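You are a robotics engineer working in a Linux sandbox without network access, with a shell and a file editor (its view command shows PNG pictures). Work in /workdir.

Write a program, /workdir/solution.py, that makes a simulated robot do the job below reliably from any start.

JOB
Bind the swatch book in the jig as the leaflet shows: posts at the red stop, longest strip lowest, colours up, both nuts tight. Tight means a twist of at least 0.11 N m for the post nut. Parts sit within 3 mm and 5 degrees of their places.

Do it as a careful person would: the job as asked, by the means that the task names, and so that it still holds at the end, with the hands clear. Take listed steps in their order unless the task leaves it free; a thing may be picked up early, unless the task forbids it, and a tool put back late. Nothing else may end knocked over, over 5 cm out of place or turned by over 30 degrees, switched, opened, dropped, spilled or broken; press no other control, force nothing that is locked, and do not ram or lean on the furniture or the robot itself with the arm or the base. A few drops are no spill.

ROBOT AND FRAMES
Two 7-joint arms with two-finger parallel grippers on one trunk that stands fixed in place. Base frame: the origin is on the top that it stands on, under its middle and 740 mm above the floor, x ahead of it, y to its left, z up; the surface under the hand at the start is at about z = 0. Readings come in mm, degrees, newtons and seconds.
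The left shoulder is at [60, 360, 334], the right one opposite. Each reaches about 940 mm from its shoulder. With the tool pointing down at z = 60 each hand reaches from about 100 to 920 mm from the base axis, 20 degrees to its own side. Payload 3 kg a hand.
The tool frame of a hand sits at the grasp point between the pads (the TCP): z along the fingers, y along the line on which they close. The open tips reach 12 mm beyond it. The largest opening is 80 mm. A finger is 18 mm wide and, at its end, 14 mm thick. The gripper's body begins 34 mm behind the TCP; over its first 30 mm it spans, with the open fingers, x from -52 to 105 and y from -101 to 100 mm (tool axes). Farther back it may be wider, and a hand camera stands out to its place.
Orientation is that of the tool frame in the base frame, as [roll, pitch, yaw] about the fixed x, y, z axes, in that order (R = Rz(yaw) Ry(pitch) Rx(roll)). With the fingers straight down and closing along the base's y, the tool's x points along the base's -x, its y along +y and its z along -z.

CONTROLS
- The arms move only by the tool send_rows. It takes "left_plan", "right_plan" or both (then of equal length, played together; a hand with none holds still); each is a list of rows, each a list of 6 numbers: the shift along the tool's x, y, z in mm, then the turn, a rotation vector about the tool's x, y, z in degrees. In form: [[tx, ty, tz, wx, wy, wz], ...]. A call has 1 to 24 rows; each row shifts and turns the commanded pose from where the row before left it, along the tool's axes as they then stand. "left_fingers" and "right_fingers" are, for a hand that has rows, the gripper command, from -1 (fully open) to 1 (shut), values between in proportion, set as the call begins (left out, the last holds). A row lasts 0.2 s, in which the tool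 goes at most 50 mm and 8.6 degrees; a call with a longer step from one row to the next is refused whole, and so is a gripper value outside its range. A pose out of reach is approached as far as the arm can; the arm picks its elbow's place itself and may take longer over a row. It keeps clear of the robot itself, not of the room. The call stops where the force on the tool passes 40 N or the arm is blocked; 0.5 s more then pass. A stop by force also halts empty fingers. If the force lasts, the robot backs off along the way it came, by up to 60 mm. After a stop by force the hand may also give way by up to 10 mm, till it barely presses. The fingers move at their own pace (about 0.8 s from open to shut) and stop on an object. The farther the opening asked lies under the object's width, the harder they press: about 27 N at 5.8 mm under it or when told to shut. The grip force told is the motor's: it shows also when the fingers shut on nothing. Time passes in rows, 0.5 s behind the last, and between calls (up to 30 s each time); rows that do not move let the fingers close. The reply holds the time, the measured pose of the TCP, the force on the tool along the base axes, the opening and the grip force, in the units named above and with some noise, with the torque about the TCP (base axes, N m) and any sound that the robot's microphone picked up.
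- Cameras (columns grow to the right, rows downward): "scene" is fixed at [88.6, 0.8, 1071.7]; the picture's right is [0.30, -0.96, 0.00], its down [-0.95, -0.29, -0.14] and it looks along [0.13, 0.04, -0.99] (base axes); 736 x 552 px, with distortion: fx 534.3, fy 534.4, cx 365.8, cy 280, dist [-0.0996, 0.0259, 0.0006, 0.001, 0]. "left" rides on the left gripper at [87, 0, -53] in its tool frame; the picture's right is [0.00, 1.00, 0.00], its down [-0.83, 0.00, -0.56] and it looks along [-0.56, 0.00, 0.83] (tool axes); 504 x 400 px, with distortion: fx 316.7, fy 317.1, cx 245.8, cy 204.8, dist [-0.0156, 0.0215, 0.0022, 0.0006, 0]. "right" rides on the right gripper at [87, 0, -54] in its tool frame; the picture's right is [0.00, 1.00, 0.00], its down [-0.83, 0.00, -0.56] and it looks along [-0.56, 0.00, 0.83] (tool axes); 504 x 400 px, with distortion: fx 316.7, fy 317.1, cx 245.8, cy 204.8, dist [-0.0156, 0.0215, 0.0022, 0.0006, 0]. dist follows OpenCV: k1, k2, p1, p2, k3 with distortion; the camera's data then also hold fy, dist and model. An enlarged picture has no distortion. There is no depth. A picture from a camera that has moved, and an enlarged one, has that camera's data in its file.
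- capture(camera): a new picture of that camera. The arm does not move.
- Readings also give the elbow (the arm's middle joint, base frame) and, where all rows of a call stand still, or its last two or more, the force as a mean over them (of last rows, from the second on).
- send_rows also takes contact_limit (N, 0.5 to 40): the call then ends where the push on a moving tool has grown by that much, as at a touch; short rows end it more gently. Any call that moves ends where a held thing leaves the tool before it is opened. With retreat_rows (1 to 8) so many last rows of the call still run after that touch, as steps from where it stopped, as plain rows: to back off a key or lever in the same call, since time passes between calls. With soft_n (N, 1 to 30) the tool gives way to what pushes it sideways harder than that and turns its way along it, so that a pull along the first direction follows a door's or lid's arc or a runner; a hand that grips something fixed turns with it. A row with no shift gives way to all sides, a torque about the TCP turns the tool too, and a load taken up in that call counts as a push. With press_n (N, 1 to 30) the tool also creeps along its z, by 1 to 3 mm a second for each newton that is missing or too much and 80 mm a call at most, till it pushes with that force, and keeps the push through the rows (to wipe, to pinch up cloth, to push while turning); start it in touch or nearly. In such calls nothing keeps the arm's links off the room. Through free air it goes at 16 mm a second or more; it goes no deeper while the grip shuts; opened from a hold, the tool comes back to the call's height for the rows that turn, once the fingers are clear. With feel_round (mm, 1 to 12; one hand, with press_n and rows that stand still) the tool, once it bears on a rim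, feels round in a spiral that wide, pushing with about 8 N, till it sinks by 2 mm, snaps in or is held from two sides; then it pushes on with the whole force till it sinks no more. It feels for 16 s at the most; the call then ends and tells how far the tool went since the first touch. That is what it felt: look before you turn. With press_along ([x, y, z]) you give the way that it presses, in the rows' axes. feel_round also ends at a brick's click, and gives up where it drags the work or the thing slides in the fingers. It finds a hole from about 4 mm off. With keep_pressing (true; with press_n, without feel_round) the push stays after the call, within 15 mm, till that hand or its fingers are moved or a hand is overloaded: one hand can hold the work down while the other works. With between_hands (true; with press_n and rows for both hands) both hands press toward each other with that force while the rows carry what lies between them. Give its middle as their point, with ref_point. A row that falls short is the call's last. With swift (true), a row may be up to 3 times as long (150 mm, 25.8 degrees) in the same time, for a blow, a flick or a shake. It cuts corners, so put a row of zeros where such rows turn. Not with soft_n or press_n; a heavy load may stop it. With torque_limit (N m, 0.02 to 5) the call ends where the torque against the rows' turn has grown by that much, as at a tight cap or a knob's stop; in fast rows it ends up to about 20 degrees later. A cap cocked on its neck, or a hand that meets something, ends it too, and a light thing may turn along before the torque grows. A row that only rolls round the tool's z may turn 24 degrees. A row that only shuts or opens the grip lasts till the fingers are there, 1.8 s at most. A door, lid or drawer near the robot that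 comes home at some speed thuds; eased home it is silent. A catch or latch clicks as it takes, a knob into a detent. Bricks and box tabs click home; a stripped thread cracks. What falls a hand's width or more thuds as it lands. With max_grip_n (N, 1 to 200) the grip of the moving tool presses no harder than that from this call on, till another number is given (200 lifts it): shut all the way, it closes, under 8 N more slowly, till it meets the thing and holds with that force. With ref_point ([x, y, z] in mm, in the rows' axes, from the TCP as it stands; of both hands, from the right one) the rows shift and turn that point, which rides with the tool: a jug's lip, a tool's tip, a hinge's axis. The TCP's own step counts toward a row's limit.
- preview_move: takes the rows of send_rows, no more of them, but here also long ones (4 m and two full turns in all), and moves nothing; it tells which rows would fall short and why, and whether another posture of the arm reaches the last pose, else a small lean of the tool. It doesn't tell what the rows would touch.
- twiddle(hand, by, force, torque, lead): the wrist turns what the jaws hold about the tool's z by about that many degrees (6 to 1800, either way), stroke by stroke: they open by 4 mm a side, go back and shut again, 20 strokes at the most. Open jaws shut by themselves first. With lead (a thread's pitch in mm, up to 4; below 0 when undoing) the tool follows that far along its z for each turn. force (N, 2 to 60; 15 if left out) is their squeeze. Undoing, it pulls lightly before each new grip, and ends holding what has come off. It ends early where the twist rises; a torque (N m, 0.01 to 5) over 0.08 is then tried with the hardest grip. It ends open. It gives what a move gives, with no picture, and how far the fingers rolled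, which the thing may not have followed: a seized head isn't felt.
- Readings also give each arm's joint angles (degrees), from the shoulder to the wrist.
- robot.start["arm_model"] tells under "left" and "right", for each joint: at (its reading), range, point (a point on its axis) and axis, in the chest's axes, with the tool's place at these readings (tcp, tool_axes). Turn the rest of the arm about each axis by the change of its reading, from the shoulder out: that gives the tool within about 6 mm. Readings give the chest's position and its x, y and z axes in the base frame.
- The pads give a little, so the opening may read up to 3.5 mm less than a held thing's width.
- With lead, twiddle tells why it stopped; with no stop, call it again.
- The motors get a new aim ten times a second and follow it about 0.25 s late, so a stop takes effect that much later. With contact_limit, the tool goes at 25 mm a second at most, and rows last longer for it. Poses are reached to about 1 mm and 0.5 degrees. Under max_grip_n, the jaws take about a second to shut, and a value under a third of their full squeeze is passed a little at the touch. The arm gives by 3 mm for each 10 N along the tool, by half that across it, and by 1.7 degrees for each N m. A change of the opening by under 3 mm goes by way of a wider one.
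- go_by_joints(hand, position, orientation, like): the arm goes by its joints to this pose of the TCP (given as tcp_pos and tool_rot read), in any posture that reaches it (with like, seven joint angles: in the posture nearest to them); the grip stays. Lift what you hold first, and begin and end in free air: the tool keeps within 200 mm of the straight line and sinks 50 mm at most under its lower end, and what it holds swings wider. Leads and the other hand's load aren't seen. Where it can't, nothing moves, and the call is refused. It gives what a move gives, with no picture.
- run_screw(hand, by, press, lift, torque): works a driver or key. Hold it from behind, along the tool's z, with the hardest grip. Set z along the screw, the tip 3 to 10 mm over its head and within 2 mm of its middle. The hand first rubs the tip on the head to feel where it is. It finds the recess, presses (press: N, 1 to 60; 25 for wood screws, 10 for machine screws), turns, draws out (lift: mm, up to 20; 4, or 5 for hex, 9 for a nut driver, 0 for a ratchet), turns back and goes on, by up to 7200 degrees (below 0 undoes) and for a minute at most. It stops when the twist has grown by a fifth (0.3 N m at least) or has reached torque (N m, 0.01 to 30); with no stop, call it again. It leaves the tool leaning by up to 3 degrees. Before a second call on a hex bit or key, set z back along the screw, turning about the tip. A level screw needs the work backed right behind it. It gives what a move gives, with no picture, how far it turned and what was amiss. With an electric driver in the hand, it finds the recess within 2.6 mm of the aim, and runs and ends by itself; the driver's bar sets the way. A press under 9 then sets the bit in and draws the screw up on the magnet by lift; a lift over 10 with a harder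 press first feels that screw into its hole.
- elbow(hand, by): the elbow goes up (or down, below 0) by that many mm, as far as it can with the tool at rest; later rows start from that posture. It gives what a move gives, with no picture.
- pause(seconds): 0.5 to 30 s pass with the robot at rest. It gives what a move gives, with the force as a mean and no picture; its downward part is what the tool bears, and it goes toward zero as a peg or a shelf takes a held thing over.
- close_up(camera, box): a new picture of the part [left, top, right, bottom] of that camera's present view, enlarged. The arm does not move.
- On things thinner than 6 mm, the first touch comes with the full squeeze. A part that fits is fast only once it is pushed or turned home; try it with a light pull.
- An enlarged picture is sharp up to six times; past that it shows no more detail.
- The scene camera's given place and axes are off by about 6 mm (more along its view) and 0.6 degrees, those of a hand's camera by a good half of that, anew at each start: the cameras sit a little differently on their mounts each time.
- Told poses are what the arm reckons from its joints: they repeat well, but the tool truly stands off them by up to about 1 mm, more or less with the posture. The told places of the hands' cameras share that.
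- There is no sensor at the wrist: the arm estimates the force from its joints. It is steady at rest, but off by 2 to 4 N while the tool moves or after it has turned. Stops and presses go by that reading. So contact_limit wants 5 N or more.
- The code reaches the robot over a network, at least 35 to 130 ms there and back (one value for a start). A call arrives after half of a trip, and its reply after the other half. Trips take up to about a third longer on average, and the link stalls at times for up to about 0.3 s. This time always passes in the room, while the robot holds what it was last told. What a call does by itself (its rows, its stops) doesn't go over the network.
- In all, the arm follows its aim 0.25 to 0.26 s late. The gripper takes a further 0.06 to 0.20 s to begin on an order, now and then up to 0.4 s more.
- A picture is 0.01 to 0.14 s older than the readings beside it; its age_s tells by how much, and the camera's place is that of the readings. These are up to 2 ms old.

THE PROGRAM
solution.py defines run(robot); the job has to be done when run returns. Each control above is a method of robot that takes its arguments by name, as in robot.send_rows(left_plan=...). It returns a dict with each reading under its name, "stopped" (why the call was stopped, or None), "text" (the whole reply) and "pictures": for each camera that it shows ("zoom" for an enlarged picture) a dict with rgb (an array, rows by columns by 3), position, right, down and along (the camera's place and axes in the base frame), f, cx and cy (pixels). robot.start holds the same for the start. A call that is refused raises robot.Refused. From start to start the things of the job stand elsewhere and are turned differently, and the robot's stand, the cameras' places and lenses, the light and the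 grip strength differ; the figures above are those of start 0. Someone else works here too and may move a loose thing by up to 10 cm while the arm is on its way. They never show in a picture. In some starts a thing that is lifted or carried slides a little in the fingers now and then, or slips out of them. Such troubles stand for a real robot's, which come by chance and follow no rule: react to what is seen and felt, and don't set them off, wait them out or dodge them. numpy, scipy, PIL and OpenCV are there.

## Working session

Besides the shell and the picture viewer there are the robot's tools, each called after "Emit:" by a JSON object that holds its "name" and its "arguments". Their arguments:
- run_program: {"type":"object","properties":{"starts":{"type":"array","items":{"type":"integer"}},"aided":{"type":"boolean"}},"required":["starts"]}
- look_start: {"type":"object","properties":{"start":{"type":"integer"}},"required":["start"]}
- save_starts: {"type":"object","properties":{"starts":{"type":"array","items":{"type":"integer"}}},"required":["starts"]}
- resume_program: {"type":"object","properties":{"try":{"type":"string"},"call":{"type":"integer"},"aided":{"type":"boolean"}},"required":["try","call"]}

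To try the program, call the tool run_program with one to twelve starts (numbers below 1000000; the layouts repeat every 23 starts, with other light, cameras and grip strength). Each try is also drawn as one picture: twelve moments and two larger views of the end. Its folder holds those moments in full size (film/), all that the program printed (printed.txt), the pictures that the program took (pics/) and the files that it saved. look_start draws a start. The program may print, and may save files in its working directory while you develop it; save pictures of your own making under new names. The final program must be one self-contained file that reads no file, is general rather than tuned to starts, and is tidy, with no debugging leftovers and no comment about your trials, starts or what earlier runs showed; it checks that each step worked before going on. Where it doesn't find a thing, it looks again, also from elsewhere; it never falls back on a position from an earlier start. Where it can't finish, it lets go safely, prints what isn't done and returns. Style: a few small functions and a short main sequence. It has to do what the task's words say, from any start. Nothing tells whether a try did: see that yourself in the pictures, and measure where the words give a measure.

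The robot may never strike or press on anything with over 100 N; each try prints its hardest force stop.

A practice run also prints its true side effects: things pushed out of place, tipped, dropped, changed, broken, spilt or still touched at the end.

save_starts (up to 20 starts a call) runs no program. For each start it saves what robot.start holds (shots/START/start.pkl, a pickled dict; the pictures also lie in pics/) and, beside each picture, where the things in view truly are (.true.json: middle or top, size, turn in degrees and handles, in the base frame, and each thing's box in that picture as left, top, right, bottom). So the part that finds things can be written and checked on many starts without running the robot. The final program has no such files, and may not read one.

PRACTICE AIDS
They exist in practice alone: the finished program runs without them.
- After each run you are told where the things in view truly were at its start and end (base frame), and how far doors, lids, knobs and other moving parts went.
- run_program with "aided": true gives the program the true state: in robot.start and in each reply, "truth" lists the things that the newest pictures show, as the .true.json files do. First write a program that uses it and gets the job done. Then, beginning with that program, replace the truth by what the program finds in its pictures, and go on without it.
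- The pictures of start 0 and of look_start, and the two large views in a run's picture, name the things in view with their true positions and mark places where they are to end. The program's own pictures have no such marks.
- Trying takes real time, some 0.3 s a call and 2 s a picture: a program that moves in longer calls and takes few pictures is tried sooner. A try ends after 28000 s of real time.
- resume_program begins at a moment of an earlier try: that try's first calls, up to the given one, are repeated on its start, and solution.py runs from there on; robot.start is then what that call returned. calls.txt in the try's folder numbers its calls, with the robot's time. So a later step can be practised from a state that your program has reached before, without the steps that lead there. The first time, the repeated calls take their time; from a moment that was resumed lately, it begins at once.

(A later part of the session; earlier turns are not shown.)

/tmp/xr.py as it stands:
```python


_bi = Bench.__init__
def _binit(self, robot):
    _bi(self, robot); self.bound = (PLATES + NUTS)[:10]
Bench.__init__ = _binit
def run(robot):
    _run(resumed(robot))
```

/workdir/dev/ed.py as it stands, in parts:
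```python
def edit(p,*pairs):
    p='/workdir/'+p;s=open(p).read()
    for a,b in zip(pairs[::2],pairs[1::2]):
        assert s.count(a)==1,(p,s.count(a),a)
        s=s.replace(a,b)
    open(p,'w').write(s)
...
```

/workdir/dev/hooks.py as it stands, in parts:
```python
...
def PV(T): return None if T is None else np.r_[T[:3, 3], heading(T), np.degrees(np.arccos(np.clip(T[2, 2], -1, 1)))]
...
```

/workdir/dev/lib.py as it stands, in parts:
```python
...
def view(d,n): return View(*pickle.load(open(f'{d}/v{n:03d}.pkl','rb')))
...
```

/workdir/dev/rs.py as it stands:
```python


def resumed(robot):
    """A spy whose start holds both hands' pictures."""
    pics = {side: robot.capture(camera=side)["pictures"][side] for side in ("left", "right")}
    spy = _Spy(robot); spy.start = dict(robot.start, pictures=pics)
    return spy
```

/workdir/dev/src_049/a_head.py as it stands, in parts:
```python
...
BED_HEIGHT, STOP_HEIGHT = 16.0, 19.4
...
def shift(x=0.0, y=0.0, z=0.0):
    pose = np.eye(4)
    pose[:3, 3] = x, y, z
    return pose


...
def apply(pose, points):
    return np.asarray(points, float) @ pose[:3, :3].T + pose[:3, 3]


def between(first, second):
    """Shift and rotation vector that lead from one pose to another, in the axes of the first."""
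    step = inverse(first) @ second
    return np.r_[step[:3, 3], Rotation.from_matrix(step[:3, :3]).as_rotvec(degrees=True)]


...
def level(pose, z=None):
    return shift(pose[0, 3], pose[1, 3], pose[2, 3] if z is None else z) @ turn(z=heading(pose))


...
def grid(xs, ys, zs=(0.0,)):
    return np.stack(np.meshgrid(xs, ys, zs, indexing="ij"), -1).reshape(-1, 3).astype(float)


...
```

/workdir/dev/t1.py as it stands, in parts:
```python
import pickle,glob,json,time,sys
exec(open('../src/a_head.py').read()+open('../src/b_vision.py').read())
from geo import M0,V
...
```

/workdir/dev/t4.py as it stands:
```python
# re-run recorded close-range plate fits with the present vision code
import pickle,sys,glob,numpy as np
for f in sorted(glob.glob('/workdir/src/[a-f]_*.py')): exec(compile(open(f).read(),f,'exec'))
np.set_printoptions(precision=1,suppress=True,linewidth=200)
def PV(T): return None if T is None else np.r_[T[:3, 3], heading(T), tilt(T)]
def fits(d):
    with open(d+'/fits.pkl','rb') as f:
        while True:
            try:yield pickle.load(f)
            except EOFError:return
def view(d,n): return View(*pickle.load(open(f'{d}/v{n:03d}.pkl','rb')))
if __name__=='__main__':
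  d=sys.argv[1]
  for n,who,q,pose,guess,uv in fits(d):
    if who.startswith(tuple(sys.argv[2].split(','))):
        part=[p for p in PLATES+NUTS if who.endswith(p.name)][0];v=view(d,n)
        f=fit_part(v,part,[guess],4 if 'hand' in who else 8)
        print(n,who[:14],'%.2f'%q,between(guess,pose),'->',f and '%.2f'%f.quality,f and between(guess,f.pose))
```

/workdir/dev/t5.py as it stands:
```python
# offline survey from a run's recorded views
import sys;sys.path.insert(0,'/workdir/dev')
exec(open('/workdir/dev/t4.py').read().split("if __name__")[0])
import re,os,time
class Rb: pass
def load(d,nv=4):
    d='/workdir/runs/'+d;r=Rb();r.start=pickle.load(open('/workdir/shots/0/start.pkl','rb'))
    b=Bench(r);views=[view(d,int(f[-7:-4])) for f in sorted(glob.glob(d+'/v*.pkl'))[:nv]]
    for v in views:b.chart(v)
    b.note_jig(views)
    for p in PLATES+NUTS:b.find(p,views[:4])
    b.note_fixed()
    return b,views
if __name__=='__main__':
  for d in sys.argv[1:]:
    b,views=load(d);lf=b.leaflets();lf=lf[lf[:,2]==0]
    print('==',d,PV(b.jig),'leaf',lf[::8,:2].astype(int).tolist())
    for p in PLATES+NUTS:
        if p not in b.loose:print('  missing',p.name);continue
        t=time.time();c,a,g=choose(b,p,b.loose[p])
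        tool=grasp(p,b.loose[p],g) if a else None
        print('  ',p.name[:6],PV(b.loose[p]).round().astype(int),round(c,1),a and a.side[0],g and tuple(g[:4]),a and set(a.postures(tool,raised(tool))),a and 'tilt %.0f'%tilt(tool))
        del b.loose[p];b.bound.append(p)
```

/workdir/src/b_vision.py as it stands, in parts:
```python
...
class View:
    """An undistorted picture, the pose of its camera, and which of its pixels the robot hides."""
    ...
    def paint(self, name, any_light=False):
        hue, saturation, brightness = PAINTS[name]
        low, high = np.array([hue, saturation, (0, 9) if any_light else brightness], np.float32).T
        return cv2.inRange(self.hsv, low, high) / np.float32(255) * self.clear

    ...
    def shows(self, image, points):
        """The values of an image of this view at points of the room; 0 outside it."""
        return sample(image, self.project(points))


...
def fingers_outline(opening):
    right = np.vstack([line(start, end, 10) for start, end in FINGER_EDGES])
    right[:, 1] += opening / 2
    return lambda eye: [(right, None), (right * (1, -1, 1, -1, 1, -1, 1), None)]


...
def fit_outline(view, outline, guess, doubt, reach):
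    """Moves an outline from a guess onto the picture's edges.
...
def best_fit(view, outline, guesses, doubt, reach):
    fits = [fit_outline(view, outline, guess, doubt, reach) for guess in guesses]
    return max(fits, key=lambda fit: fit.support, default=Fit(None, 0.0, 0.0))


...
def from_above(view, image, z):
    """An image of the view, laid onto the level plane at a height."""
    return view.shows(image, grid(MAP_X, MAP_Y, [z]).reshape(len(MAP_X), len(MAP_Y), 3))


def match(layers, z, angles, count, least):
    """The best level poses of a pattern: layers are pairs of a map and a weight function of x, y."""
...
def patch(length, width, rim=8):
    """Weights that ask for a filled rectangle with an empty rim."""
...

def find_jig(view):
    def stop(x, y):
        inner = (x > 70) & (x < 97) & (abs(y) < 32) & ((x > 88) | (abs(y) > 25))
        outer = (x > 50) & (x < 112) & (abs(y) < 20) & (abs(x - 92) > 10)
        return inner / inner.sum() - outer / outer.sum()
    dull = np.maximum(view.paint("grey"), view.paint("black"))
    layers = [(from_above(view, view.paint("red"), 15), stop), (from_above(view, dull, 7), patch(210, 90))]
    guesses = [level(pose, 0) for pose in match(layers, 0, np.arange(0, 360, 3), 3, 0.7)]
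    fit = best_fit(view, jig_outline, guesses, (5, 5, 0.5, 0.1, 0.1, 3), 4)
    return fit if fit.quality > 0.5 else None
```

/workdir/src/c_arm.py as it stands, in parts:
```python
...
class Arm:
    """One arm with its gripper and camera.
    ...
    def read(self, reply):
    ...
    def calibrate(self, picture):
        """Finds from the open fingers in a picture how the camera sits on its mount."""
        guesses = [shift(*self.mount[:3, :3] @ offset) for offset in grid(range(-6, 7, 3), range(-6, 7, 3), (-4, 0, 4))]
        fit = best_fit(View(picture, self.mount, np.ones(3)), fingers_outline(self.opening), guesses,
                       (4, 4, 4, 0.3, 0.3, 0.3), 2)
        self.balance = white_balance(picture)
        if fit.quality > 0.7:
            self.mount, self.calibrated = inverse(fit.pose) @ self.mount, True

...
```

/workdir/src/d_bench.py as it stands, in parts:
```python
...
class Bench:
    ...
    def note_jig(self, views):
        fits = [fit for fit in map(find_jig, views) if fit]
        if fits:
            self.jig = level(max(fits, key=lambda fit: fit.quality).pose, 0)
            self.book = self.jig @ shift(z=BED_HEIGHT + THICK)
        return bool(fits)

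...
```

```bash
cd /workdir && cat > dev/t32.py <<'E'
import sys;sys.path.insert(0,'/workdir/dev')
exec(open('/workdir/dev/t5.py').read().split("if __name__=='__main__':\n  for")[0])
np.set_printoptions(precision=2)
M=None
for s in sorted(map(int,os.listdir('/workdir/shots'))):
    r=Rb();r.start=pickle.load(open(f'/workdir/shots/{s}/start.pkl','rb'))
    for side in('left','right'):
        a=Arm(r,side)
        if M is None:M=a.mount
        print(s,side,a.mount[:3,3],between(M,a.mount),a.lens['f'],a.lens['cx'],a.lens['cy'],a.opening)
E
python dev/t32.py
```

```text
0 left [ 87.09  -0.4  -54.35] [ 0.  0.  0.  0. -0. -0.] 316.7 245.8 204.8 79.9
0 right [ 86.6  -0.5 -52.9] [-0.1  -0.41  1.48 -0.01  0.04 -0.04] 316.7 245.8 204.8 79.9
1 left [ 87.   -0.4 -54.5] [ 0.    0.16 -0.07 -0.02  0.19  0.01] 316.7 245.8 204.8 80.0
1 right [ 86.7  -0.1 -53.3] [ 0.3  -0.26  1.09 -0.01  0.12 -0.  ] 316.7 245.8 204.8 80.0
2 left [ 87.3  -0.3 -54.4] [ 0.1  -0.14 -0.16  0.1   0.07  0.02] 316.7 245.8 204.8 79.9
2 right [ 86.3  -0.1 -53.2] [0.3  0.01 1.4  0.09 0.08 0.03] 316.7 245.8 204.8 79.9
3 left [ 86.2   0.1 -54.3] [ 0.5   0.71  0.54  0.08  0.2  -0.06] 316.7 245.8 204.8 80.0
3 right [ 86.6   0.4 -53.4] [ 0.8  -0.12  1.06  0.1   0.11 -0.04] 316.7 245.8 204.8 80.0
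4 left [ 86.8  -0.3 -54.4] [0.1  0.27 0.12 0.   0.12 0.03] 316.7 245.8 204.8 80.0
4 right [ 86.6   0.2 -53.3] [ 0.6  -0.18  1.14  0.08  0.14  0.03] 316.7 245.8 204.8 80.0
5 left [ 86.9   0.2 -54.1] [0.6  0.02 0.31 0.07 0.06 0.03] 316.7 245.8 204.8 79.9
5 right [ 86.8   -0.25 -53.1 ] [ 0.15 -0.46  1.2   0.07  0.08 -0.03] 316.7 245.8 204.8 79.9
6 left [ 86.9   -0.35 -54.6 ] [ 0.05  0.3  -0.1   0.01  0.2   0.  ] 316.7 245.8 204.8 79.9
6 right [ 86.4   0.  -52.9] [ 0.4  -0.24  1.59 -0.03  0.19  0.12] 316.7 245.8 204.8 79.9
7 left [ 86.8  -0.3 -54.4] [ 0.1   0.27  0.12  0.05  0.01 -0.02] 316.7 245.8 204.8 79.9
7 right [ 86.9  -0.  -52.9] [ 0.4  -0.65  1.31  0.03  0.07  0.01] 316.7 245.8 204.8 79.9
8 left [ 86.9   0.  -54.3] [0.4  0.13 0.15 0.12 0.04 0.05] 316.7 245.8 204.8 79.9
8 right [ 86.5   0.  -53.4] [ 0.4  -0.04  1.12  0.08  0.06  0.1 ] 316.7 245.8 204.8 79.9
9 left [ 87.    0.2 -54.1] [ 0.6  -0.06  0.26  0.06  0.19  0.1 ] 316.7 245.8 204.8 79.9
9 right [ 86.59  -0.15 -53.35] [ 0.25 -0.15  1.11  0.08  0.18  0.17] 316.7 245.8 204.8 79.9
10 left [ 86.79   0.4  -54.15] [0.8  0.14 0.33 0.04 0.   0.03] 316.7 245.8 204.8 79.9
10 right [ 87.   -0.1 -53.2] [ 0.3  -0.57  1.    0.05  0.04  0.02] 316.7 245.8 204.8 79.9
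11 left [ 86.4  -0.5 -54.6] [-0.1   0.72  0.18  0.1   0.07  0.1 ] 316.7 245.8 204.8 79.9
11 right [ 86.5   0.2 -53.3] [ 0.6  -0.1   1.2   0.05  0.04  0.1 ] 316.7 245.8 204.8 79.9
16 left [ 86.9    0.34 -54.4 ] [ 0.74  0.19  0.07 -0.01  0.07  0.01] 316.7 245.8 204.8 79.9
16 right [ 86.8    0.05 -53.1 ] [ 0.45 -0.46  1.2   0.02  0.08  0.01] 316.7 245.8 204.8 79.9
30 left [ 86.1  -0.2 -54.5] [0.2  0.91 0.43 0.09 0.17 0.01] 316.7 245.8 204.8 80.0
30 right [ 86.3    0.05 -53.1 ] [ 0.45 -0.05  1.48  0.03  0.18  0.01] 316.7 245.8 204.8 80.0
39 left [ 86.6  -0.2 -54.5] [0.2  0.49 0.15 0.03 0.03 0.02] 316.7 245.8 204.8 80.0
39 right [ 86.11   0.05 -53.45] [ 0.45  0.31  1.3   0.    0.06 -0.03] 316.7 245.8 204.8 80.0
44 left [ 82.9   0.4 -49.3] [ 0.81  0.63  6.53  0.02  0.16 -0.1 ] 316.7 245.8 204.8 80.0
44 right [ 86.7   0.4 -53.1] [ 0.8  -0.38  1.25 -0.02  0.18 -0.05] 316.7 245.8 204.8 80.0
47 left [ 86.71   0.45 -54.25] [0.85 0.27 0.3  0.03 0.21 0.09] 316.7 245.8 204.8 80.0
47 right [ 86.29  -0.15 -53.25] [ 0.25  0.04  1.36 -0.01  0.17  0.07] 316.7 245.8 204.8 80.0
52 left [ 86.5    0.45 -54.7 ] [0.85 0.69 0.04 0.02 0.05 0.02] 316.7 245.8 204.8 80.1
52 right [ 85.2    0.14 -50.8 ] [ 0.55 -0.43  4.   -0.06  0.03  0.02] 316.7 245.8 204.8 80.1
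```

```bash
cd /workdir && python - <<'E'
import sys;sys.path.insert(0,'dev')
from ed import edit
edit('src/c_arm.py','''        guesses = [shift(*self.mount[:3, :3] @ offset) for offset in grid(range(-6, 7, 3), range(-6, 7, 3), (-4, 0, 4))]
        fit = best_fit(View(picture, self.mount, np.ones(3)), fingers_outline(self.opening), guesses,
                       (4, 4, 4, 0.3, 0.3, 0.3), 2)
''','''        offsets = grid(range(-9, 10, 3), range(-9, 10, 3), range(-16, 17, 4)) @ self.mount[:3, :3].T
        fit = best_fit(View(picture, self.mount, np.ones(3), []), fingers_outline(self.opening),
                       [shift(*offset) for offset in offsets], (4, 4, 4, 0.3, 0.3, 0.3), 2)
''')
edit('src/b_vision.py','''def find_jig(view):
    def stop(x, y):''','''def find_jig(view):
    """Fits of everything that looks like the jig and shows its red stop."""
    def stop(x, y):''','''    dull = np.maximum(view.paint("grey"), view.paint("black"))
    layers = [(from_above(view, view.paint("red"), 15), stop), (from_above(view, dull, 7), patch(210, 90))]
    guesses = [level(pose, 0) for pose in match(layers, 0, np.arange(0, 360, 3), 3, 0.7)]
    fit = best_fit(view, jig_outline, guesses, (5, 5, 0.5, 0.1, 0.1, 3), 4)
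    return fit if fit.quality > 0.5 else None
''','''    red, dull = view.paint("red"), np.maximum(view.paint("grey"), view.paint("black"))
    layers = [(from_above(view, red, 15), stop), (from_above(view, dull, 7), patch(210, 90))]
    fits = [fit_outline(view, jig_outline, guess, (5, 5, 0.5, 0.1, 0.1, 3), 4)
            for guess in match(layers, 0, np.arange(0, 360, 3), 3, 0.7)]
    bar = grid([92], range(-24, 25, 6), [STOP_HEIGHT])
    return [fit for fit in fits if fit.quality > 0.5 and view.shows(red, apply(fit.pose, bar)).mean() > 0.5]
''')
edit('src/d_bench.py','''        fits = [fit for fit in map(find_jig, views) if fit]
        if fits:
            self.jig = level(max(fits, key=lambda fit: fit.quality).pose, 0)''','''        fits = [fit for view in views for fit in find_jig(view)]
        if fits:
            self.jig = level(max(fits, key=lambda fit: fit.support).pose, 0)''')
E
cat > dev/t33.py <<'E'
import sys;sys.path.insert(0,'/workdir/dev')
exec(open('/workdir/dev/t5.py').read().split("if __name__=='__main__':\n  for")[0])
bar = grid([92], range(-24, 25, 6), [STOP_HEIGHT])
for d in sorted(glob.glob('/workdir/runs/0[2-4]*')):
    if os.path.exists(d+'/log.txt') and d.split('/')[-1][:3] in ('022','033','035','044','049'):
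        o=[]
        for f in sorted(glob.glob(d+'/v*.pkl'))[:5]:
            a=pickle.load(open(f,'rb'))
            try:v=View(*a)
            except Exception as e:o.append('x');continue
            o.append(' '.join('%.0f,%.0f,%.0f q%.2f r%.1f'%(*PV(t.pose)[[0,1,3]],t.quality,v.shows(v.paint('red'),apply(t.pose,bar)).mean()) for t in find_jig(v)))
        print(d[-8:],' | '.join(o))
E
python dev/t33.py
```

```text
_start12 266,298,91 q0.89 r1.0 | 267,298,90 q0.79 r1.0 | 271,304,90 q0.74 r1.0 |  | 
_start13  | 269,-2,90 q0.89 r1.0 |  | 268,3,90 q0.80 r1.0 | 
_start14 267,400,90 q0.92 r1.0 | 267,400,90 q0.67 r1.0 |  |  | 
_start15 272,398,90 q0.92 r1.0 | 272,399,90 q0.78 r1.0 |  |  | 
_start16 268,305,90 q0.85 r1.0 | 268,303,90 q0.75 r0.9 | 270,300,90 q0.81 r1.0 |  | 
_start17 267,397,90 q0.89 r1.0 | 269,398,90 q0.69 r1.0 |  |  | 
_start18 273,303,91 q0.89 r1.0 |  | 270,300,90 q0.79 r1.0 |  | 270,300,91 q0.76 r1.0
_start19  | 268,-3,90 q0.90 r1.0 | 271,1,90 q0.83 r1.0 | 270,2,90 q0.85 r1.0 | 271,0,90 q0.79 r1.0
_start35 270,302,90 q0.86 r1.0 | 271,301,90 q0.78 r1.0 | 271,299,90 q0.82 r1.0 |  | 271,301,90 q0.80 r1.0
_start38 268,397,90 q0.91 r1.0 | 270,398,90 q0.77 r1.0 |  |  | 270,399,90 q0.74 r1.0
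_start39 265,295,90 q0.84 r1.0 |  | 275,297,90 q0.74 r1.0 |  | 269,300,90 q0.77 r1.0
_start40 272,397,90 q0.81 r1.0 | 273,398,90 q0.74 r1.0 |  |  | 271,399,90 q0.73 r1.0
_start20 270,397,90 q0.95 r1.0 | 270,398,90 q0.78 r1.0 |  |  | 270,399,90 q0.77 r1.0
_start21 267,398,90 q0.93 r1.0 | 269,399,90 q0.79 r1.0 |  |  | 269,399,90 q0.79 r1.0
_start22 269,399,90 q0.94 r1.0 | 271,400,90 q0.75 r1.0 |  |  | 270,400,90 q0.77 r1.0
_start32 220,349,90 q0.96 r1.0 | 220,348,90 q0.79 r1.0 |  |  | 220,349,90 q0.79 r1.0
_start42  | 267,-1,90 q0.77 r1.0 |  | 269,-2,90 q0.85 r1.0 | 269,-0,90 q0.82 r1.0
_start61 267,397,90 q0.88 r1.0 | 268,399,90 q0.75 r1.0 |  |  | 269,399,90 q0.73 r1.0
_start25 273,301,90 q0.86 r1.0 |  | 272,297,90 q0.84 r1.0 |  | 271,300,90 q0.78 r1.0
_start26 269,400,90 q0.89 r1.0 | 268,400,90 q0.58 r1.0 |  |  | 270,400,90 q0.76 r1.0
_start27 272,301,90 q0.79 r1.0 |  | 273,299,90 q0.83 r1.0 |  | 270,300,90 q0.72 r1.0
_start31 269,400,90 q0.97 r1.0 | 269,399,90 q0.79 r1.0 |  |  | 270,400,90 q0.78 r1.0
_start33  | 270,102,90 q0.82 r1.0 | 269,99,90 q0.80 r1.0 |  | 270,100,90 q0.84 r1.0
_start34  | 271,-3,90 q0.87 r1.0 |  | 270,-1,90 q0.85 r1.0 | 270,-0,90 q0.78 r1.0
_start46  | 271,-0,90 q0.83 r1.0 |  | 271,4,91 q0.73 r1.0 | 271,1,90 q0.72 r1.0
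_start55 220,351,90 q0.81 r1.0 | 220,351,90 q0.80 r1.0 |  |  | 220,351,90 q0.82 r1.0
_start28  | 264,5,89 q0.94 r1.0 |  | 269,-2,90 q0.83 r1.0 | 270,-0,90 q0.73 r1.0
_start30 269,297,90 q0.71 r1.0 | 270,298,90 q0.77 r1.0 | 274,301,90 q0.79 r1.0 |  | 270,300,90 q0.71 r1.0
_start37 270,400,90 q0.90 r1.0 | 271,399,90 q0.78 r1.0 |  |  | 271,400,90 q0.83 r1.0
_start44 279,401,90 q0.71 r1.0 | 279,394,90 q0.52 r1.0 |  |  | 
_start47  | 270,-3,90 q0.77 r1.0 | 267,2,90 q0.76 r1.0 | 267,8,90 q0.71 r1.0 | 269,-0,90 q0.78 r1.0
_start52 271,299,90 q0.91 r1.0 |  | 269,292,90 q0.72 r1.0 |  | 270,300,90 q0.81 r1.0
_start58 272,300,90 q0.78 r1.0 | 270,300,90 q0.73 r1.0 | 269,305,90 q0.87 r1.0 |  | 271,300,90 q0.76 r1.0
_start78 220,349,90 q0.82 r1.0 | 219,350,90 q0.80 r1.0 |  |  | 220,350,90 q0.79 r1.0
```

```bash
cd /workdir && grep -E ">>|=====|STOP" runs/049_start58/log.txt | sed -E 's/ +/ /g' | cut -c1-170 | head -120
```

```text
[0 0s] ===== back cover
[15 44s] >> choose back cover -> (7.4 left0 (42.0 90 0 -10 58 -5))
[21 72s] >> choose back cover -> (0.9 left0 (42.0 90 0 -10 58 -5))
[31 84s] >> pick left0 back cover -> [ 0.91 46.03 21.64 89.87 178.82]
[40 101s] >> look_at_book left1 back cover -> [ 0.44 45.74 22.1 89.76 179.21]
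[45 106s] lay_in_jig<deliver l [270.5, 345.8, 45.0] [-179.4, 0.6, -0.3] F [-0.2, -0.1, 0.9] w 56.9 q [-6, 14, 24, 161, 137, -9, 61] {'contact_limit': 8} ["stopped in row 
[48 115s] >> lay_in_jig left1 back cover -> True
[52 120s] >> bind back cover -> None
[52 120s] ===== purple strip
[52 120s] >> choose purple strip -> (66.1 left1 (34.5 0 0 7 50.0 3.5))
[58 139s] >> choose purple strip -> (65.1 left0 (34.5 0 0 7 50.0 3.5))
[67 150s] >> pick left0 purple strip -> None
[67 150s] >> choose purple strip -> (72.9 left0 (34.5 180 0 7 50.0 3.5))
[70 158s] >> choose purple strip -> (67.2 left0 (82.5 180 0 7 50.0 1.4))
[72 161s] >> choose purple strip -> (67.1 left0 (82.5 180 0 7 50.0 1.4))
[80 170s] >> choose purple strip -> (19.2 left0 (82.5 180 0 7 50.0 1.4))
[80 170s] >> flattening left0 purple strip -> ([48. -8. 0. -0. 0.] [ 0. 0. 20. -0. 0.])
[83 177s] >> lay_flat left0 purple strip -> True
[83 177s] >> pick left0 purple strip -> None
[83 177s] >> choose purple strip -> (19.2 left0 (82.5 180 0 7 50.0 1.4))
[85 179s] >> choose purple strip -> (19.0 left0 (82.5 180 0 7 50.0 1.4))
[95 190s] >> pick left0 purple strip -> [ 1.21 -0.22 9.58 179.99 179.98]
[103 207s] glide<travel<look_at_book l [325.5, 311.6, 84.8] [-179.9, 0.4, 90.1] F [-0.1, 1.6, 1.7] w 0.0 q [66, 24, -69, 155, -124, -28, 37] ['stopped in row 13 (left han
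[103 207s] >> look_at_book left-1 purple strip -> None
[105 208s] >> choose purple strip -> (inf None None)
[112 232s] >> choose purple strip -> (inf None None)
[112 232s] >> clearing purple strip -> (132.8 purple strip [ -0.55 -80. 0. -0. 0. ])
[114 252s] slide<make_room r [327.7, 315.3, 22.9] [179.8, -0.3, 179.5] F [1.7, -2.9, 2.9] w 15.8 q [58, 57, 14, 79, -16, 46, 77] {'contact_limit': 6} ["stopped in row 10 
[117 261s] >> slide purple strip -> None
[117 261s] >> make_room purple strip -> True
[117 261s] >> choose purple strip -> (1141.6 right0 (130.5 0 -20 3 50.0 35.1))
[119 263s] >> choose purple strip -> (inf None None)
[119 263s] >> clearing purple strip -> (123.7 purple strip [ -0.51 -80. 0. -0. 0. ])
[121 274s] slide<make_room r [327.8, 314.0, 23.1] [-180.0, 0.1, 179.5] F [0.7, -0.2, -0.8] w 15.8 q [58, 57, 13, 79, -15, 46, 77] {'contact_limit': 6} ["stopped in row 12
[124 283s] >> slide purple strip -> None
[124 283s] >> make_room purple strip -> True
[124 283s] >> choose purple strip -> (1141.7 right0 (130.5 0 -20 3 50.0 35.1))
[126 285s] >> choose purple strip -> (inf None None)
[126 285s] >> clearing purple strip -> (120.8 purple strip [ -0.44 -80. 0. -0. 0. ])
[128 295s] slide<make_room r [326.5, 314.1, 23.2] [179.9, 0.1, 179.8] F [-0.8, 0.4, -0.5] w 16.6 q [59, 56, 12, 79, -14, 46, 76] {'contact_limit': 6} ["stopped in row 11 
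[131 304s] >> slide purple strip -> None
[131 304s] >> make_room purple strip -> True
[131 304s] >> choose purple strip -> (1134.6 right0 (130.5 0 -20 3 50.0 35.1))
[133 306s] >> choose purple strip -> (inf None None)
[133 306s] >> clearing purple strip -> (118.8 purple strip [ -0.67 -80. 0. -0. 0. ])
[135 315s] slide<make_room r [326.7, 314.4, 23.4] [179.8, 0.0, 179.3] F [-1.5, -0.8, -0.4] w 16.2 q [59, 56, 12, 79, -14, 45, 76] {'contact_limit': 6} ["stopped in row 10
[138 324s] >> slide purple strip -> None
[138 324s] >> make_room purple strip -> True
[138 324s] >> choose purple strip -> (116.3 right0 (130.5 0 -20 3 50.0 35.1))
[157 368s] >> choose purple strip -> (inf None None)
[160 376s] >> choose purple strip -> (inf None None)
[160 376s] >> clearing purple strip -> (116.9 purple strip [ -1.72 -119.99 0. -0. 0. ])
[162 394s] slide<make_room r [328.0, 313.9, 23.1] [179.9, -0.1, 179.1] F [0.1, 1.1, 2.8] w 15.5 q [62, 56, 8, 79, -9, 45, 74] {'contact_limit': 6} ["stopped in row 10 (ri
[165 406s] >> slide purple strip -> None
[165 406s] >> make_room purple strip -> True
[165 406s] >> choose purple strip -> (95.6 left0 (90.5 180 20 7 50.0 27.1))
[186 454s] >> choose purple strip -> (inf None None)
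[189 463s] >> choose purple strip -> (inf None None)
[189 463s] >> clearing purple strip -> (117.7 purple strip [ -1.46 -79.99 0. -0. 0. ])
[191 471s] slide<make_room r [327.4, 314.3, 23.2] [179.8, 0.2, 178.8] F [0.8, -0.4, 1.7] w 16.2 q [66, 56, 3, 80, -4, 45, 72] {'contact_limit': 6} ["stopped in row 12 (ri
[194 480s] >> slide purple strip -> None
[194 480s] >> make_room purple strip -> True
[194 480s] >> choose purple strip -> (111.5 left0 (130.5 180 20 3 50.0 35.1))
[199 494s] >> choose purple strip -> (inf None None)
[204 512s] >> choose purple strip -> (inf None None)
[204 512s] >> clearing purple strip -> (120.4 purple strip [ -1.48 -79.99 0. -0. 0. ])
[206 530s] slide<make_room r [327.4, 314.1, 22.9] [180.0, 0.0, 178.9] F [-0.5, -0.9, -1.1] w 15.8 q [64, 56, 5, 79, -6, 45, 73] {'contact_limit': 6} ["stopped in row 12 (
[209 538s] >> slide purple strip -> None
[209 538s] >> make_room purple strip -> True
[209 538s] >> choose purple strip -> (113.7 left0 (130.5 180 20 3 50.0 35.1))
[214 553s] >> choose purple strip -> (inf None None)
[219 570s] >> choose purple strip -> (inf None None)
[219 570s] >> clearing purple strip -> (121.4 purple strip [ -1.63 -79.98 0. -0. 0. ])
[221 589s] slide<make_room r [327.6, 314.3, 23.0] [179.8, -0.2, 178.8] F [-0.4, 2.5, -0.6] w 16.6 q [62, 56, 8, 79, -9, 45, 74] {'contact_limit': 6} ["stopped in row 12 (
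[224 598s] >> slide purple strip -> None
[224 598s] >> make_room purple strip -> True
[224 598s] >> choose purple strip -> (121.1 left0 (130.5 180 20 3 50.0 35.1))
[229 612s] >> choose purple strip -> (inf None None)
[234 628s] >> choose purple strip -> (inf None None)
[234 628s] >> clearing purple strip -> (120.1 purple strip [ -1.63 -79.98 0. -0. 0. ])
[236 647s] slide<make_room r [327.7, 313.8, 23.0] [179.9, 0.0, 178.8] F [0.1, -1.6, -0.7] w 15.8 q [61, 56, 10, 79, -11, 45, 76] {'contact_limit': 6} ["stopped in row 11 
[239 656s] >> slide purple strip -> None
[239 656s] >> make_room purple strip -> True
[239 656s] >> choose purple strip -> (121.1 left0 (130.5 180 20 3 50.0 35.1))
[244 671s] >> choose purple strip -> (inf None None)
[249 689s] >> choose purple strip -> (inf None None)
[249 689s] >> clearing purple strip -> (118.8 purple strip [ -1.78 -79.98 0. -0. 0. ])
[251 712s] slide<make_room r [327.5, 314.5, 22.9] [-179.7, 0.0, 178.9] F [1.2, -0.3, 1.4] w 16.6 q [59, 57, 12, 79, -14, 46, 77] {'contact_limit': 6} ["stopped in row 12 
[254 721s] >> slide purple strip -> None
[254 721s] >> make_room purple strip -> True
[254 721s] >> choose purple strip -> (110.9 left0 (130.5 180 20 3 50.0 35.1))
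[259 735s] >> choose purple strip -> (inf None None)
[264 752s] >> choose purple strip -> (inf None None)
[264 752s] >> clearing purple strip -> (119.3 purple strip [ -1.97 -79.98 0. -0. 0. ])
[266 776s] slide<make_room r [327.2, 314.5, 23.0] [180.0, 0.0, 178.8] F [-0.6, 1.7, 1.3] w 16.6 q [58, 57, 14, 79, -16, 46, 78] {'contact_limit': 6} ["stopped in row 11 (
[269 786s] >> slide purple strip -> None
[269 786s] >> make_room purple strip -> True
[269 786s] >> choose purple strip -> (113.9 left0 (130.5 180 20 3 50.0 35.1))
[290 835s] >> choose purple strip -> (100.7 left0 (138.5 180 0 3 50.0 25.9))
[292 842s] >> choose purple strip -> (inf None None)
[297 857s] >> choose purple strip -> (inf None None)
[297 857s] >> clearing purple strip -> (122.3 purple strip [ -3.19 -119.96 0. -0. 0. ])
[299 881s] slide<make_room r [327.4, 314.0, 23.0] [179.9, 0.1, 178.6] F [1.1, -1.6, 1.2] w 16.2 q [58, 57, 14, 79, -16, 46, 78] {'contact_limit': 6} ["stopped in row 11 (
[302 893s] >> slide purple strip -> None
[302 893s] >> make_room purple strip -> True
[302 893s] >> choose purple strip -> (105.4 right0 (90.5 0 -20 7 50.0 27.1))
[321 936s] >> choose purple strip -> (1172.0 left0 (138.5 180 20 7 50.0 31.9))
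[324 945s] >> choose purple strip -> (inf None None)
[324 945s] >> clearing purple strip -> (149.3 purple strip [ -2.4 -79.96 0. -0. 0. ])
[326 970s] slide<make_room r [327.1, 313.7, 23.1] [-179.8, 0.1, 178.3] F [-0.1, 1.0, 0.8] w 16.2 q [62, 56, 8, 79, -10, 46, 75] {'contact_limit': 6} ["stopped in row 11 (
[329 979s] >> slide purple strip -> None
[329 979s] >> make_room purple strip -> True
```

```bash
cd /workdir; grep -n "offsets = grid(range(-9" src/c_arm.py; grep -n "bar = grid" src/b_vision.py; dev/lg.sh 049_start58 95 125 260; python dev/ov.py runs/049_start58 2 0.9 105 112 119 126
```

```text
37:        offsets = grid(range(-9, 10, 3), range(-9, 10, 3), range(-16, 17, 4)) @ self.mount[:3, :3].T
366:    bar = grid([92], range(-24, 25, 6), [STOP_HEIGHT])
95 FIT in_hand purple strip view 95 [323.84 -135.28 32.9 -167.78 0.27] q 0.93 moved [0.1 -0.03 -0.53 -0.16 -0.23 0.11]
95 FIT in_hand purple strip view 95 [323.93 -135.28 32.92 -167.79 0.21] q 0.93 moved [0.01 -0.02 -0.51 -0.19 -0.16 0.11]
95 >> pick left0 purple strip -> [1.21 -0.22 9.58 179.99 179.98]
96 glide<change_posture l [285.8 91.1 133.7] [179.9 -0.1 27.2] w 49.0 q [62 -9 -14 165 -6 24 -99] 
97 glide<change_posture l [285.8 91.1 133.5] [180.0 -0.1 26.8] w 49.0 q [62 -9 -14 165 -6 24 -99] 
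98 swing<change_posture l [301.5 60.3 131.1] [171.9 -7.6 29.7] w 49.0 q [72 -4 -25 163 -33 13 -72] 
99 swing<change_posture l [287.0 36.1 126.0] [163.9 -7.4 30.2] w 49.0 q [68 0 -22 161 -61 3 -45] 
100 swing<change_posture l [251.7 41.3 117.4] [161.2 -2.3 28.4] w 49.0 q [94 4 -51 158 -93 -7 -14] 
101 swing<change_posture l [222.5 88.4 111.2] [167.6 2.1 27.0] w 49.0 q [112 10 -70 156 -121 -18 14] 
102 swing<change_posture l [221.9 168.8 125.3] [-179.9 -0.1 28.6] w 49.0 q [125 15 -85 154 -148 -28 40] 
103 glide<travel l [325.5 311.6 84.8] [-179.9 0.4 90.1] w 0.0 q [66 24 -69 155 -124 -28 37] ['stopped in row 13 (left hand): the held thing left the tool; the commanded pose is now the measured one'] STOP
103 >> look_at_book left-1 purple strip -> None
104 lift<deliver l [325.2 312.3 90.2] [180.0 0.4 90.2] w 79.9 q [68 23 -71 154 -126 -28 38] 
105 FIT fit_part view 105 [394.33 123.72 0.18 -0. 0. ] q 0.85 moved [3.43 -6.02 0.13 0. -0. -0. ]
105 FIT fit_part view 105 [386.65 195.36 -0.14 -0. 0.01] q 0.90 moved [0.59 -1.67 -0.09 0.01 -0. -0. ]
105 FIT sight purple strip view 105 [272.83 306.28 23.98 91.75 3.51] q 0.51 moved [0.34 -2.16 1.86 -2.43 2.54 1.58]
105 FIT sight purple strip view 105 [271.48 305.7 21.98 90.08 2.86] q 0.54 moved [-0.23 -0.81 -0.14 -2.86 0.07 -0.04]
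105 FIT find_part purple strip view 105 [325.4 313.66 9.06 89.2 14.43] q 0.96 moved [1.16 -0.4 0.06 14.43 0.03 -0.77]
105 FIT find_part purple strip view 105 [324.72 312.7 7.23 89.01 6.85] q 0.60 moved [0.2 0.28 -1.77 6.77 1.02 -0.92]
105 FIT find_part purple strip view 105 [325.4 313.71 9.21 89.24 14.53] q 0.93 moved [-1.29 -2.9 -8.79 14.53 -0.05 -0.75]
105 >> choose purple strip -> (inf None None)
106 glide<change_posture l [220.2 552.5 125.6] [-180.0 0.2 128.7] w 79.9 q [27 21 -90 156 -136 -32 26] 
107 swing<change_posture l [331.2 628.7 102.3] [164.6 -5.3 129.3] w 79.9 q [-12 6 -45 161 -66 -4 -40] 
108 swing<change_posture l [286.0 629.8 134.5] [180.0 -0.1 127.1] w 79.9 q [-49 -9 -1 165 -1 24 -102] 
109 glide<travel l [239.9 671.5 299.9] [-179.8 0.1 -120.2] w 79.9 q [-72 -32 12 154 8 57 -7] 
110 glide<travel r [300.1 10.6 154.1] [-180.0 0.0 160.7] w 79.9 q [39 1 18 149 0 31 77] 
111 glide<travel r [326.3 314.1 89.6] [-179.9 0.1 179.0] w 79.9 q [57 50 15 82 -15 51 77] 
112 FIT fit_part view 112 [386.71 200.35 -0.6 -0. 0.01] q 0.84 moved [0.06 4.99 -0.46 0.01 -0. -0. ]
112 FIT sight purple strip view 112 [327.94 315.62 6.83 89.64 14.58] q 0.82 moved [2. -3.05 -1.78 0.15 -0.36 0.42]
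112 FIT sight purple strip view 112 [327.8 315.62 6.86 89.61 14.39] q 0.87 moved [1.99 -2.91 -1.78 -0.04 -0.35 0.39]
112 >> choose purple strip -> (inf None None)
112 >> clearing purple strip -> (132.8 purple strip [-0.55 -80. 0. -0. 0. ])
113 glide<travel r [327.7 315.3 40.1] [-179.9 0.1 179.6] w 15.8 q [58 55 14 79 -16 47 77] 
114 slide<make_room r [327.7 315.3 22.9] [179.8 -0.3 179.5] w 15.8 q [58 57 14 79 -16 46 77] {cl6} ["stopped in row 10 (right hand): LIMIT; "] STOP
115 slide<make_room r [328.2 254.9 22.9] [179.5 -0.2 179.5] w 15.1 q [54 48 14 96 -16 37 76] {'press_n': 7} 
116 slide<make_room r [328.0 233.3 22.3] [179.4 -0.2 179.4] w 16.2 q [53 46 13 102 -16 34 76] {'press_n': 7} 
117 lift<slide r [327.4 231.4 86.6] [179.8 -0.3 179.5] w 15.8 q [51 38 15 104 -14 40 75] 
117 >> slide purple strip -> None
117 >> make_room purple strip -> True
117 >> choose purple strip -> (1141.6 right0 (130.5 0 -20 3 50.0 35.1))
118 glide<travel r [327.7 237.8 89.9] [180.0 0.1 180.0] w 79.6 q [52 38 15 102 -14 41 75] 
119 FIT fit_part view 119 [393.95 128.89 -0.3 -0. 0.01] q 0.83 moved [-0.38 5.17 -0.48 0.01 -0. -0. ]
119 FIT fit_part view 119 [386.89 198.69 -0.88 -0. 0.01] q 0.88 moved [0.18 -1.66 -0.28 0.01 -0. -0. ]
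119 FIT sight purple strip view 119 [330.43 242.14 3.01 -90.63 15.14] q 0.30 moved [4.51 -3.82 -5.8 0.47 -1.17 179.76]
119 FIT sight purple strip view 119 [326.96 238.29 8.39 -90.45 17.36] q 0.23 moved [0.66 0.85 -1.42 0.26 -4.66 179.87]
119 FIT find_part purple strip view 119 [327.25 313.93 7.55 89.64 14.92] q 0.89 moved [-3.57 -4.75 -1.45 14.92 -0.34 -0.4 ]
119 >> choose purple strip -> (inf None None)
119 >> clearing purple strip -> (123.7 purple strip [-0.51 -80. 0. -0. 0. ])
120 glide<travel r [327.7 314.9 40.0] [-180.0 0.1 179.5] w 15.5 q [58 55 13 80 -15 47 77] 
121 slide<make_room r [327.8 314.0 23.1] [-180.0 0.1 179.5] w 15.8 q [58 57 13 79 -15 46 77] {cl6} ["stopped in row 12 (right hand): LIMIT; "] STOP
122 slide<make_room r [328.0 256.2 22.5] [179.6 0.0 179.5] w 14.8 q [55 48 13 96 -15 37 76] {'press_n': 7} 
123 slide<make_room r [328.3 232.6 22.3] [179.2 0.0 179.4] w 16.6 q [53 45 13 102 -16 34 76] {'press_n': 7} 
124 lift<slide r [326.8 230.2 84.5] [179.9 0.1 179.4] w 15.5 q [52 38 14 104 -14 40 75] 
124 >> slide purple strip -> None
124 >> make_room purple strip -> True
124 >> choose purple strip -> (1141.7 right0 (130.5 0 -20 3 50.0 35.1))
125 glide<travel r [328.3 236.3 89.9] [-179.6 -0.2 179.9] w 79.9 q [52 38 14 102 -13 42 74] 
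```

View /tmp/a.png

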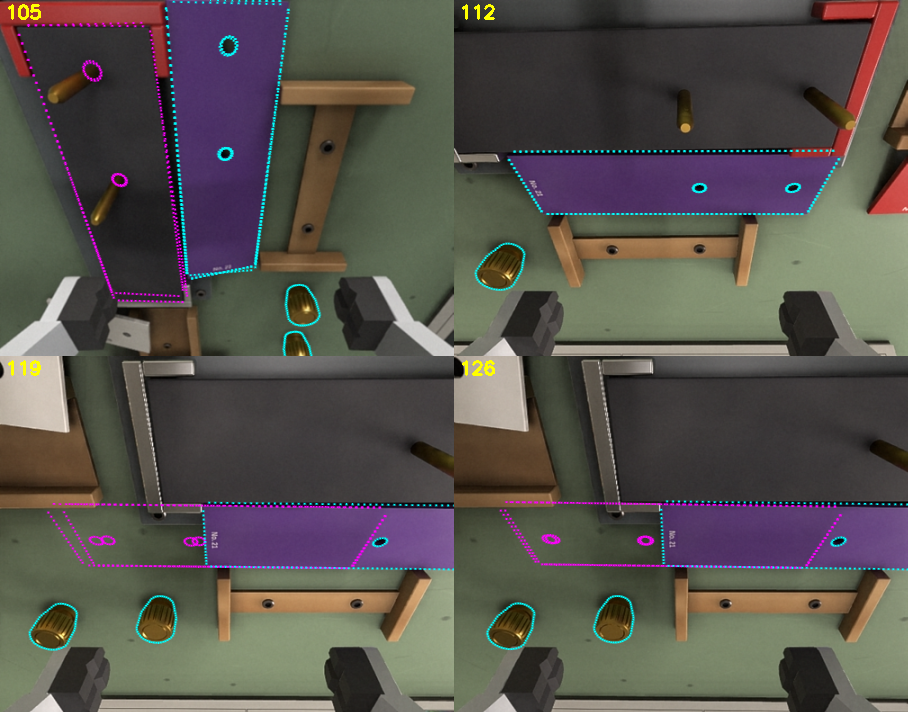

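```bash
cd /workdir && cat dev/xr.sh dev/stop1.py; cat dev/t25.py; grep -E ">>|=====" runs/049_start78/log.txt | sed -E 's/ +/ /g' | cut -c1-150 | head -32;  grep -E ">>|=====" runs/044_start55/log.txt | sed -E 's/ +/ /g' | cut -c1-150 | sed -n 7,30p
```

```text
#!/bin/sh
# xr.sh N [extra]: builds a solution that resumes with N parts already bound
cd /workdir; N=$1; shift; cat > /tmp/xr.py <<F


_bi = Bench.__init__
def _binit(self, robot):
    _bi(self, robot); self.bound = (PLATES + NUTS)[:$N]
Bench.__init__ = _binit
def run(robot):
    _run(resumed(robot))
F
dev/mkd.sh dev/rs.py /tmp/xr.py "$@"


_bind1 = bind; _count = [0]
def bind(bench, part):
    if part in bench.bound: return
    if _count[0] >= 1: raise Unfinished("enough")
    _count[0] += 1; _bind1(bench, part)
_fetch1 = fetch; _fc = [0]
def fetch(*a):
    _fc[0] += 1
    if _fc[0] > 8: raise Unfinished("enough fetching")
    return _fetch1(*a)
exec(open('/workdir/dev/t5.py').read().split("if __name__=='__main__':\n  for")[0])
b,_=load('035_start32',5)
print('jig',PV(b.jig))
for p in b.loose:print(p.name,PV(b.loose[p]).round())
b.loose.pop(BACK);b.bound.append(BACK)
p=PLATES[1]
c,a,g=choose(b,p,b.loose[p]);print(c,a.side,g)
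ob=b.obstacles(p)
n=0
for s in bare_spots(b,p,b.loose[p]):
    if s[2,3]>10:
        tool=grasp(p,s,END_GRIP)
        print(PV(s).round(),round(gripping_cost(ob,s,END_GRIP,tool),1),[set(a.postures(tool,a.over(tool))) for a in b.arms],round(bite(s,tool),1),round(choose(b,p,s)[0],1), [round(binding_cost(b,a,p,inverse(tool)@s,[0],ob)[0],1) for a in b.arms])
[0 0s] ===== back cover
[15 45s] >> choose back cover -> (8.2 left0 (42.0 90 0 -10 58 -5))
[25 89s] >> choose back cover -> (6.7 left-1 (42.0 90 0 -10 58 -5))
[35 100s] >> pick left-1 back cover -> [ -0.2 45.73 21.66 90.04 179.58]
[37 102s] >> look_at_book left-1 back cover -> [ -0.56 45.68 22.05 90.1 179.48]
[45 117s] >> lay_in_jig left-1 back cover -> True
[49 122s] >> bind back cover -> None
[49 122s] ===== purple strip
[49 122s] >> choose purple strip -> (64.0 left-1 (66.5 0 0 7 50.0 0.2))
[54 134s] >> choose purple strip -> (63.0 left0 (66.5 0 0 7 50.0 0.2))
[64 144s] >> pick left0 purple strip -> [ 15.35 0.05 10.94 0.26 179.36]
[64 144s] >> free_spot left0 purple strip -> [380. -60. 3. 180. 0.]
[68 181s] >> set_down left0 purple strip -> None
[70 182s] >> choose purple strip -> (61.9 left0 (66.5 0 0 7 50.0 0.2))
[72 184s] >> choose purple strip -> (61.9 left0 (66.5 0 0 7 50.0 0.2))
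[82 195s] >> pick left0 purple strip -> [ 15.4 -0.23 9.86 -0.32 179.58]
[82 195s] >> free_spot left0 purple strip -> [360. -60. 3. -0. 0.]
[87 236s] >> set_down left0 purple strip -> None
[89 237s] >> choose purple strip -> (61.9 left0 (66.5 0 0 7 50.0 0.2))
[91 240s] >> choose purple strip -> (61.9 left0 (66.5 0 0 7 50.0 0.2))
[101 250s] >> pick left0 purple strip -> [ 16.51 0.01 10.02 0.07 179.25]
[101 250s] >> free_spot left0 purple strip -> [400. -60. 3. 180. 0.]
[106 292s] >> set_down left0 purple strip -> None
[108 293s] >> choose purple strip -> (61.9 left0 (66.5 0 0 7 50.0 0.2))
[110 295s] >> choose purple strip -> (61.9 left0 (66.5 0 0 7 50.0 0.2))
[120 305s] >> pick left0 purple strip -> [ 15.7 -0.06 9.69 0. 179.74]
[120 305s] >> free_spot left0 purple strip -> [380. -60. 3. -0. 0.]
[125 346s] >> set_down left0 purple strip -> None
[127 348s] >> choose purple strip -> (61.9 left0 (66.5 0 0 7 50.0 0.2))
[129 350s] >> choose purple strip -> (61.9 left0 (66.5 0 0 7 50.0 0.2))
[139 360s] >> pick left0 purple strip -> [ 15.48 0.1 9.97 0.5 179.3 ]
[139 360s] >> free_spot left0 purple strip -> [420. -60. 3. 180. 0.]
[47 122s] >> bind back cover -> None
[47 122s] ===== purple strip
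[47 122s] >> choose purple strip -> (64.0 left-1 (66.5 0 0 7 50.0 0.2))
[52 133s] >> choose purple strip -> (62.9 left0 (66.5 0 0 7 50.0 0.2))
[62 144s] >> pick left0 purple strip -> [ 16.12 0.23 9.92 0.53 179.01]
[62 144s] >> free_spot left0 purple strip -> [224.15 -28.72 15. -0.2 0. ]
[67 159s] >> set_down left0 purple strip -> None
[69 160s] >> choose purple strip -> (27.2 left0 (11 0 40 6 50.0 18))
[71 164s] >> choose purple strip -> (26.8 left0 (11 0 40 6 50.0 18))
[81 175s] >> pick left0 purple strip -> [ 55.45 -0.54 52.09 0.08 140.56]
[83 180s] >> look_at_book left0 purple strip -> [ 55.38 -0.63 52.26 -0.07 140.4 ]
[90 190s] >> thread left0 purple strip -> True
[94 195s] >> bind purple strip -> None
[94 195s] ===== blue strip
[94 195s] >> choose blue strip -> (63.6 left0 (69.0 180 0 7 50.0 0.4))
[101 208s] >> choose blue strip -> (62.3 left0 (69.0 180 0 7 50.0 0.4))
[111 218s] >> pick left0 blue strip -> [ -6.82 0.1 4.77 179.97 178.4 ]
[111 218s] >> free_spot left0 blue strip -> [216.84 731.31 15. 179.8 0. ]
[115 232s] >> set_down left0 blue strip -> None
[117 233s] >> choose blue strip -> (44.7 left0 (11 0 40 6 50.0 18))
[120 241s] >> choose blue strip -> (39.3 left0 (11 0 40 6 50.0 18))
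[130 251s] >> pick left0 blue strip -> [ 50.56 -0.32 48.79 -0.41 140.43]
[136 262s] >> look_at_book left0 blue strip -> [ 50.68 -0.49 48.62 -0.63 140.84]
[143 271s] >> thread left0 blue strip -> True
```

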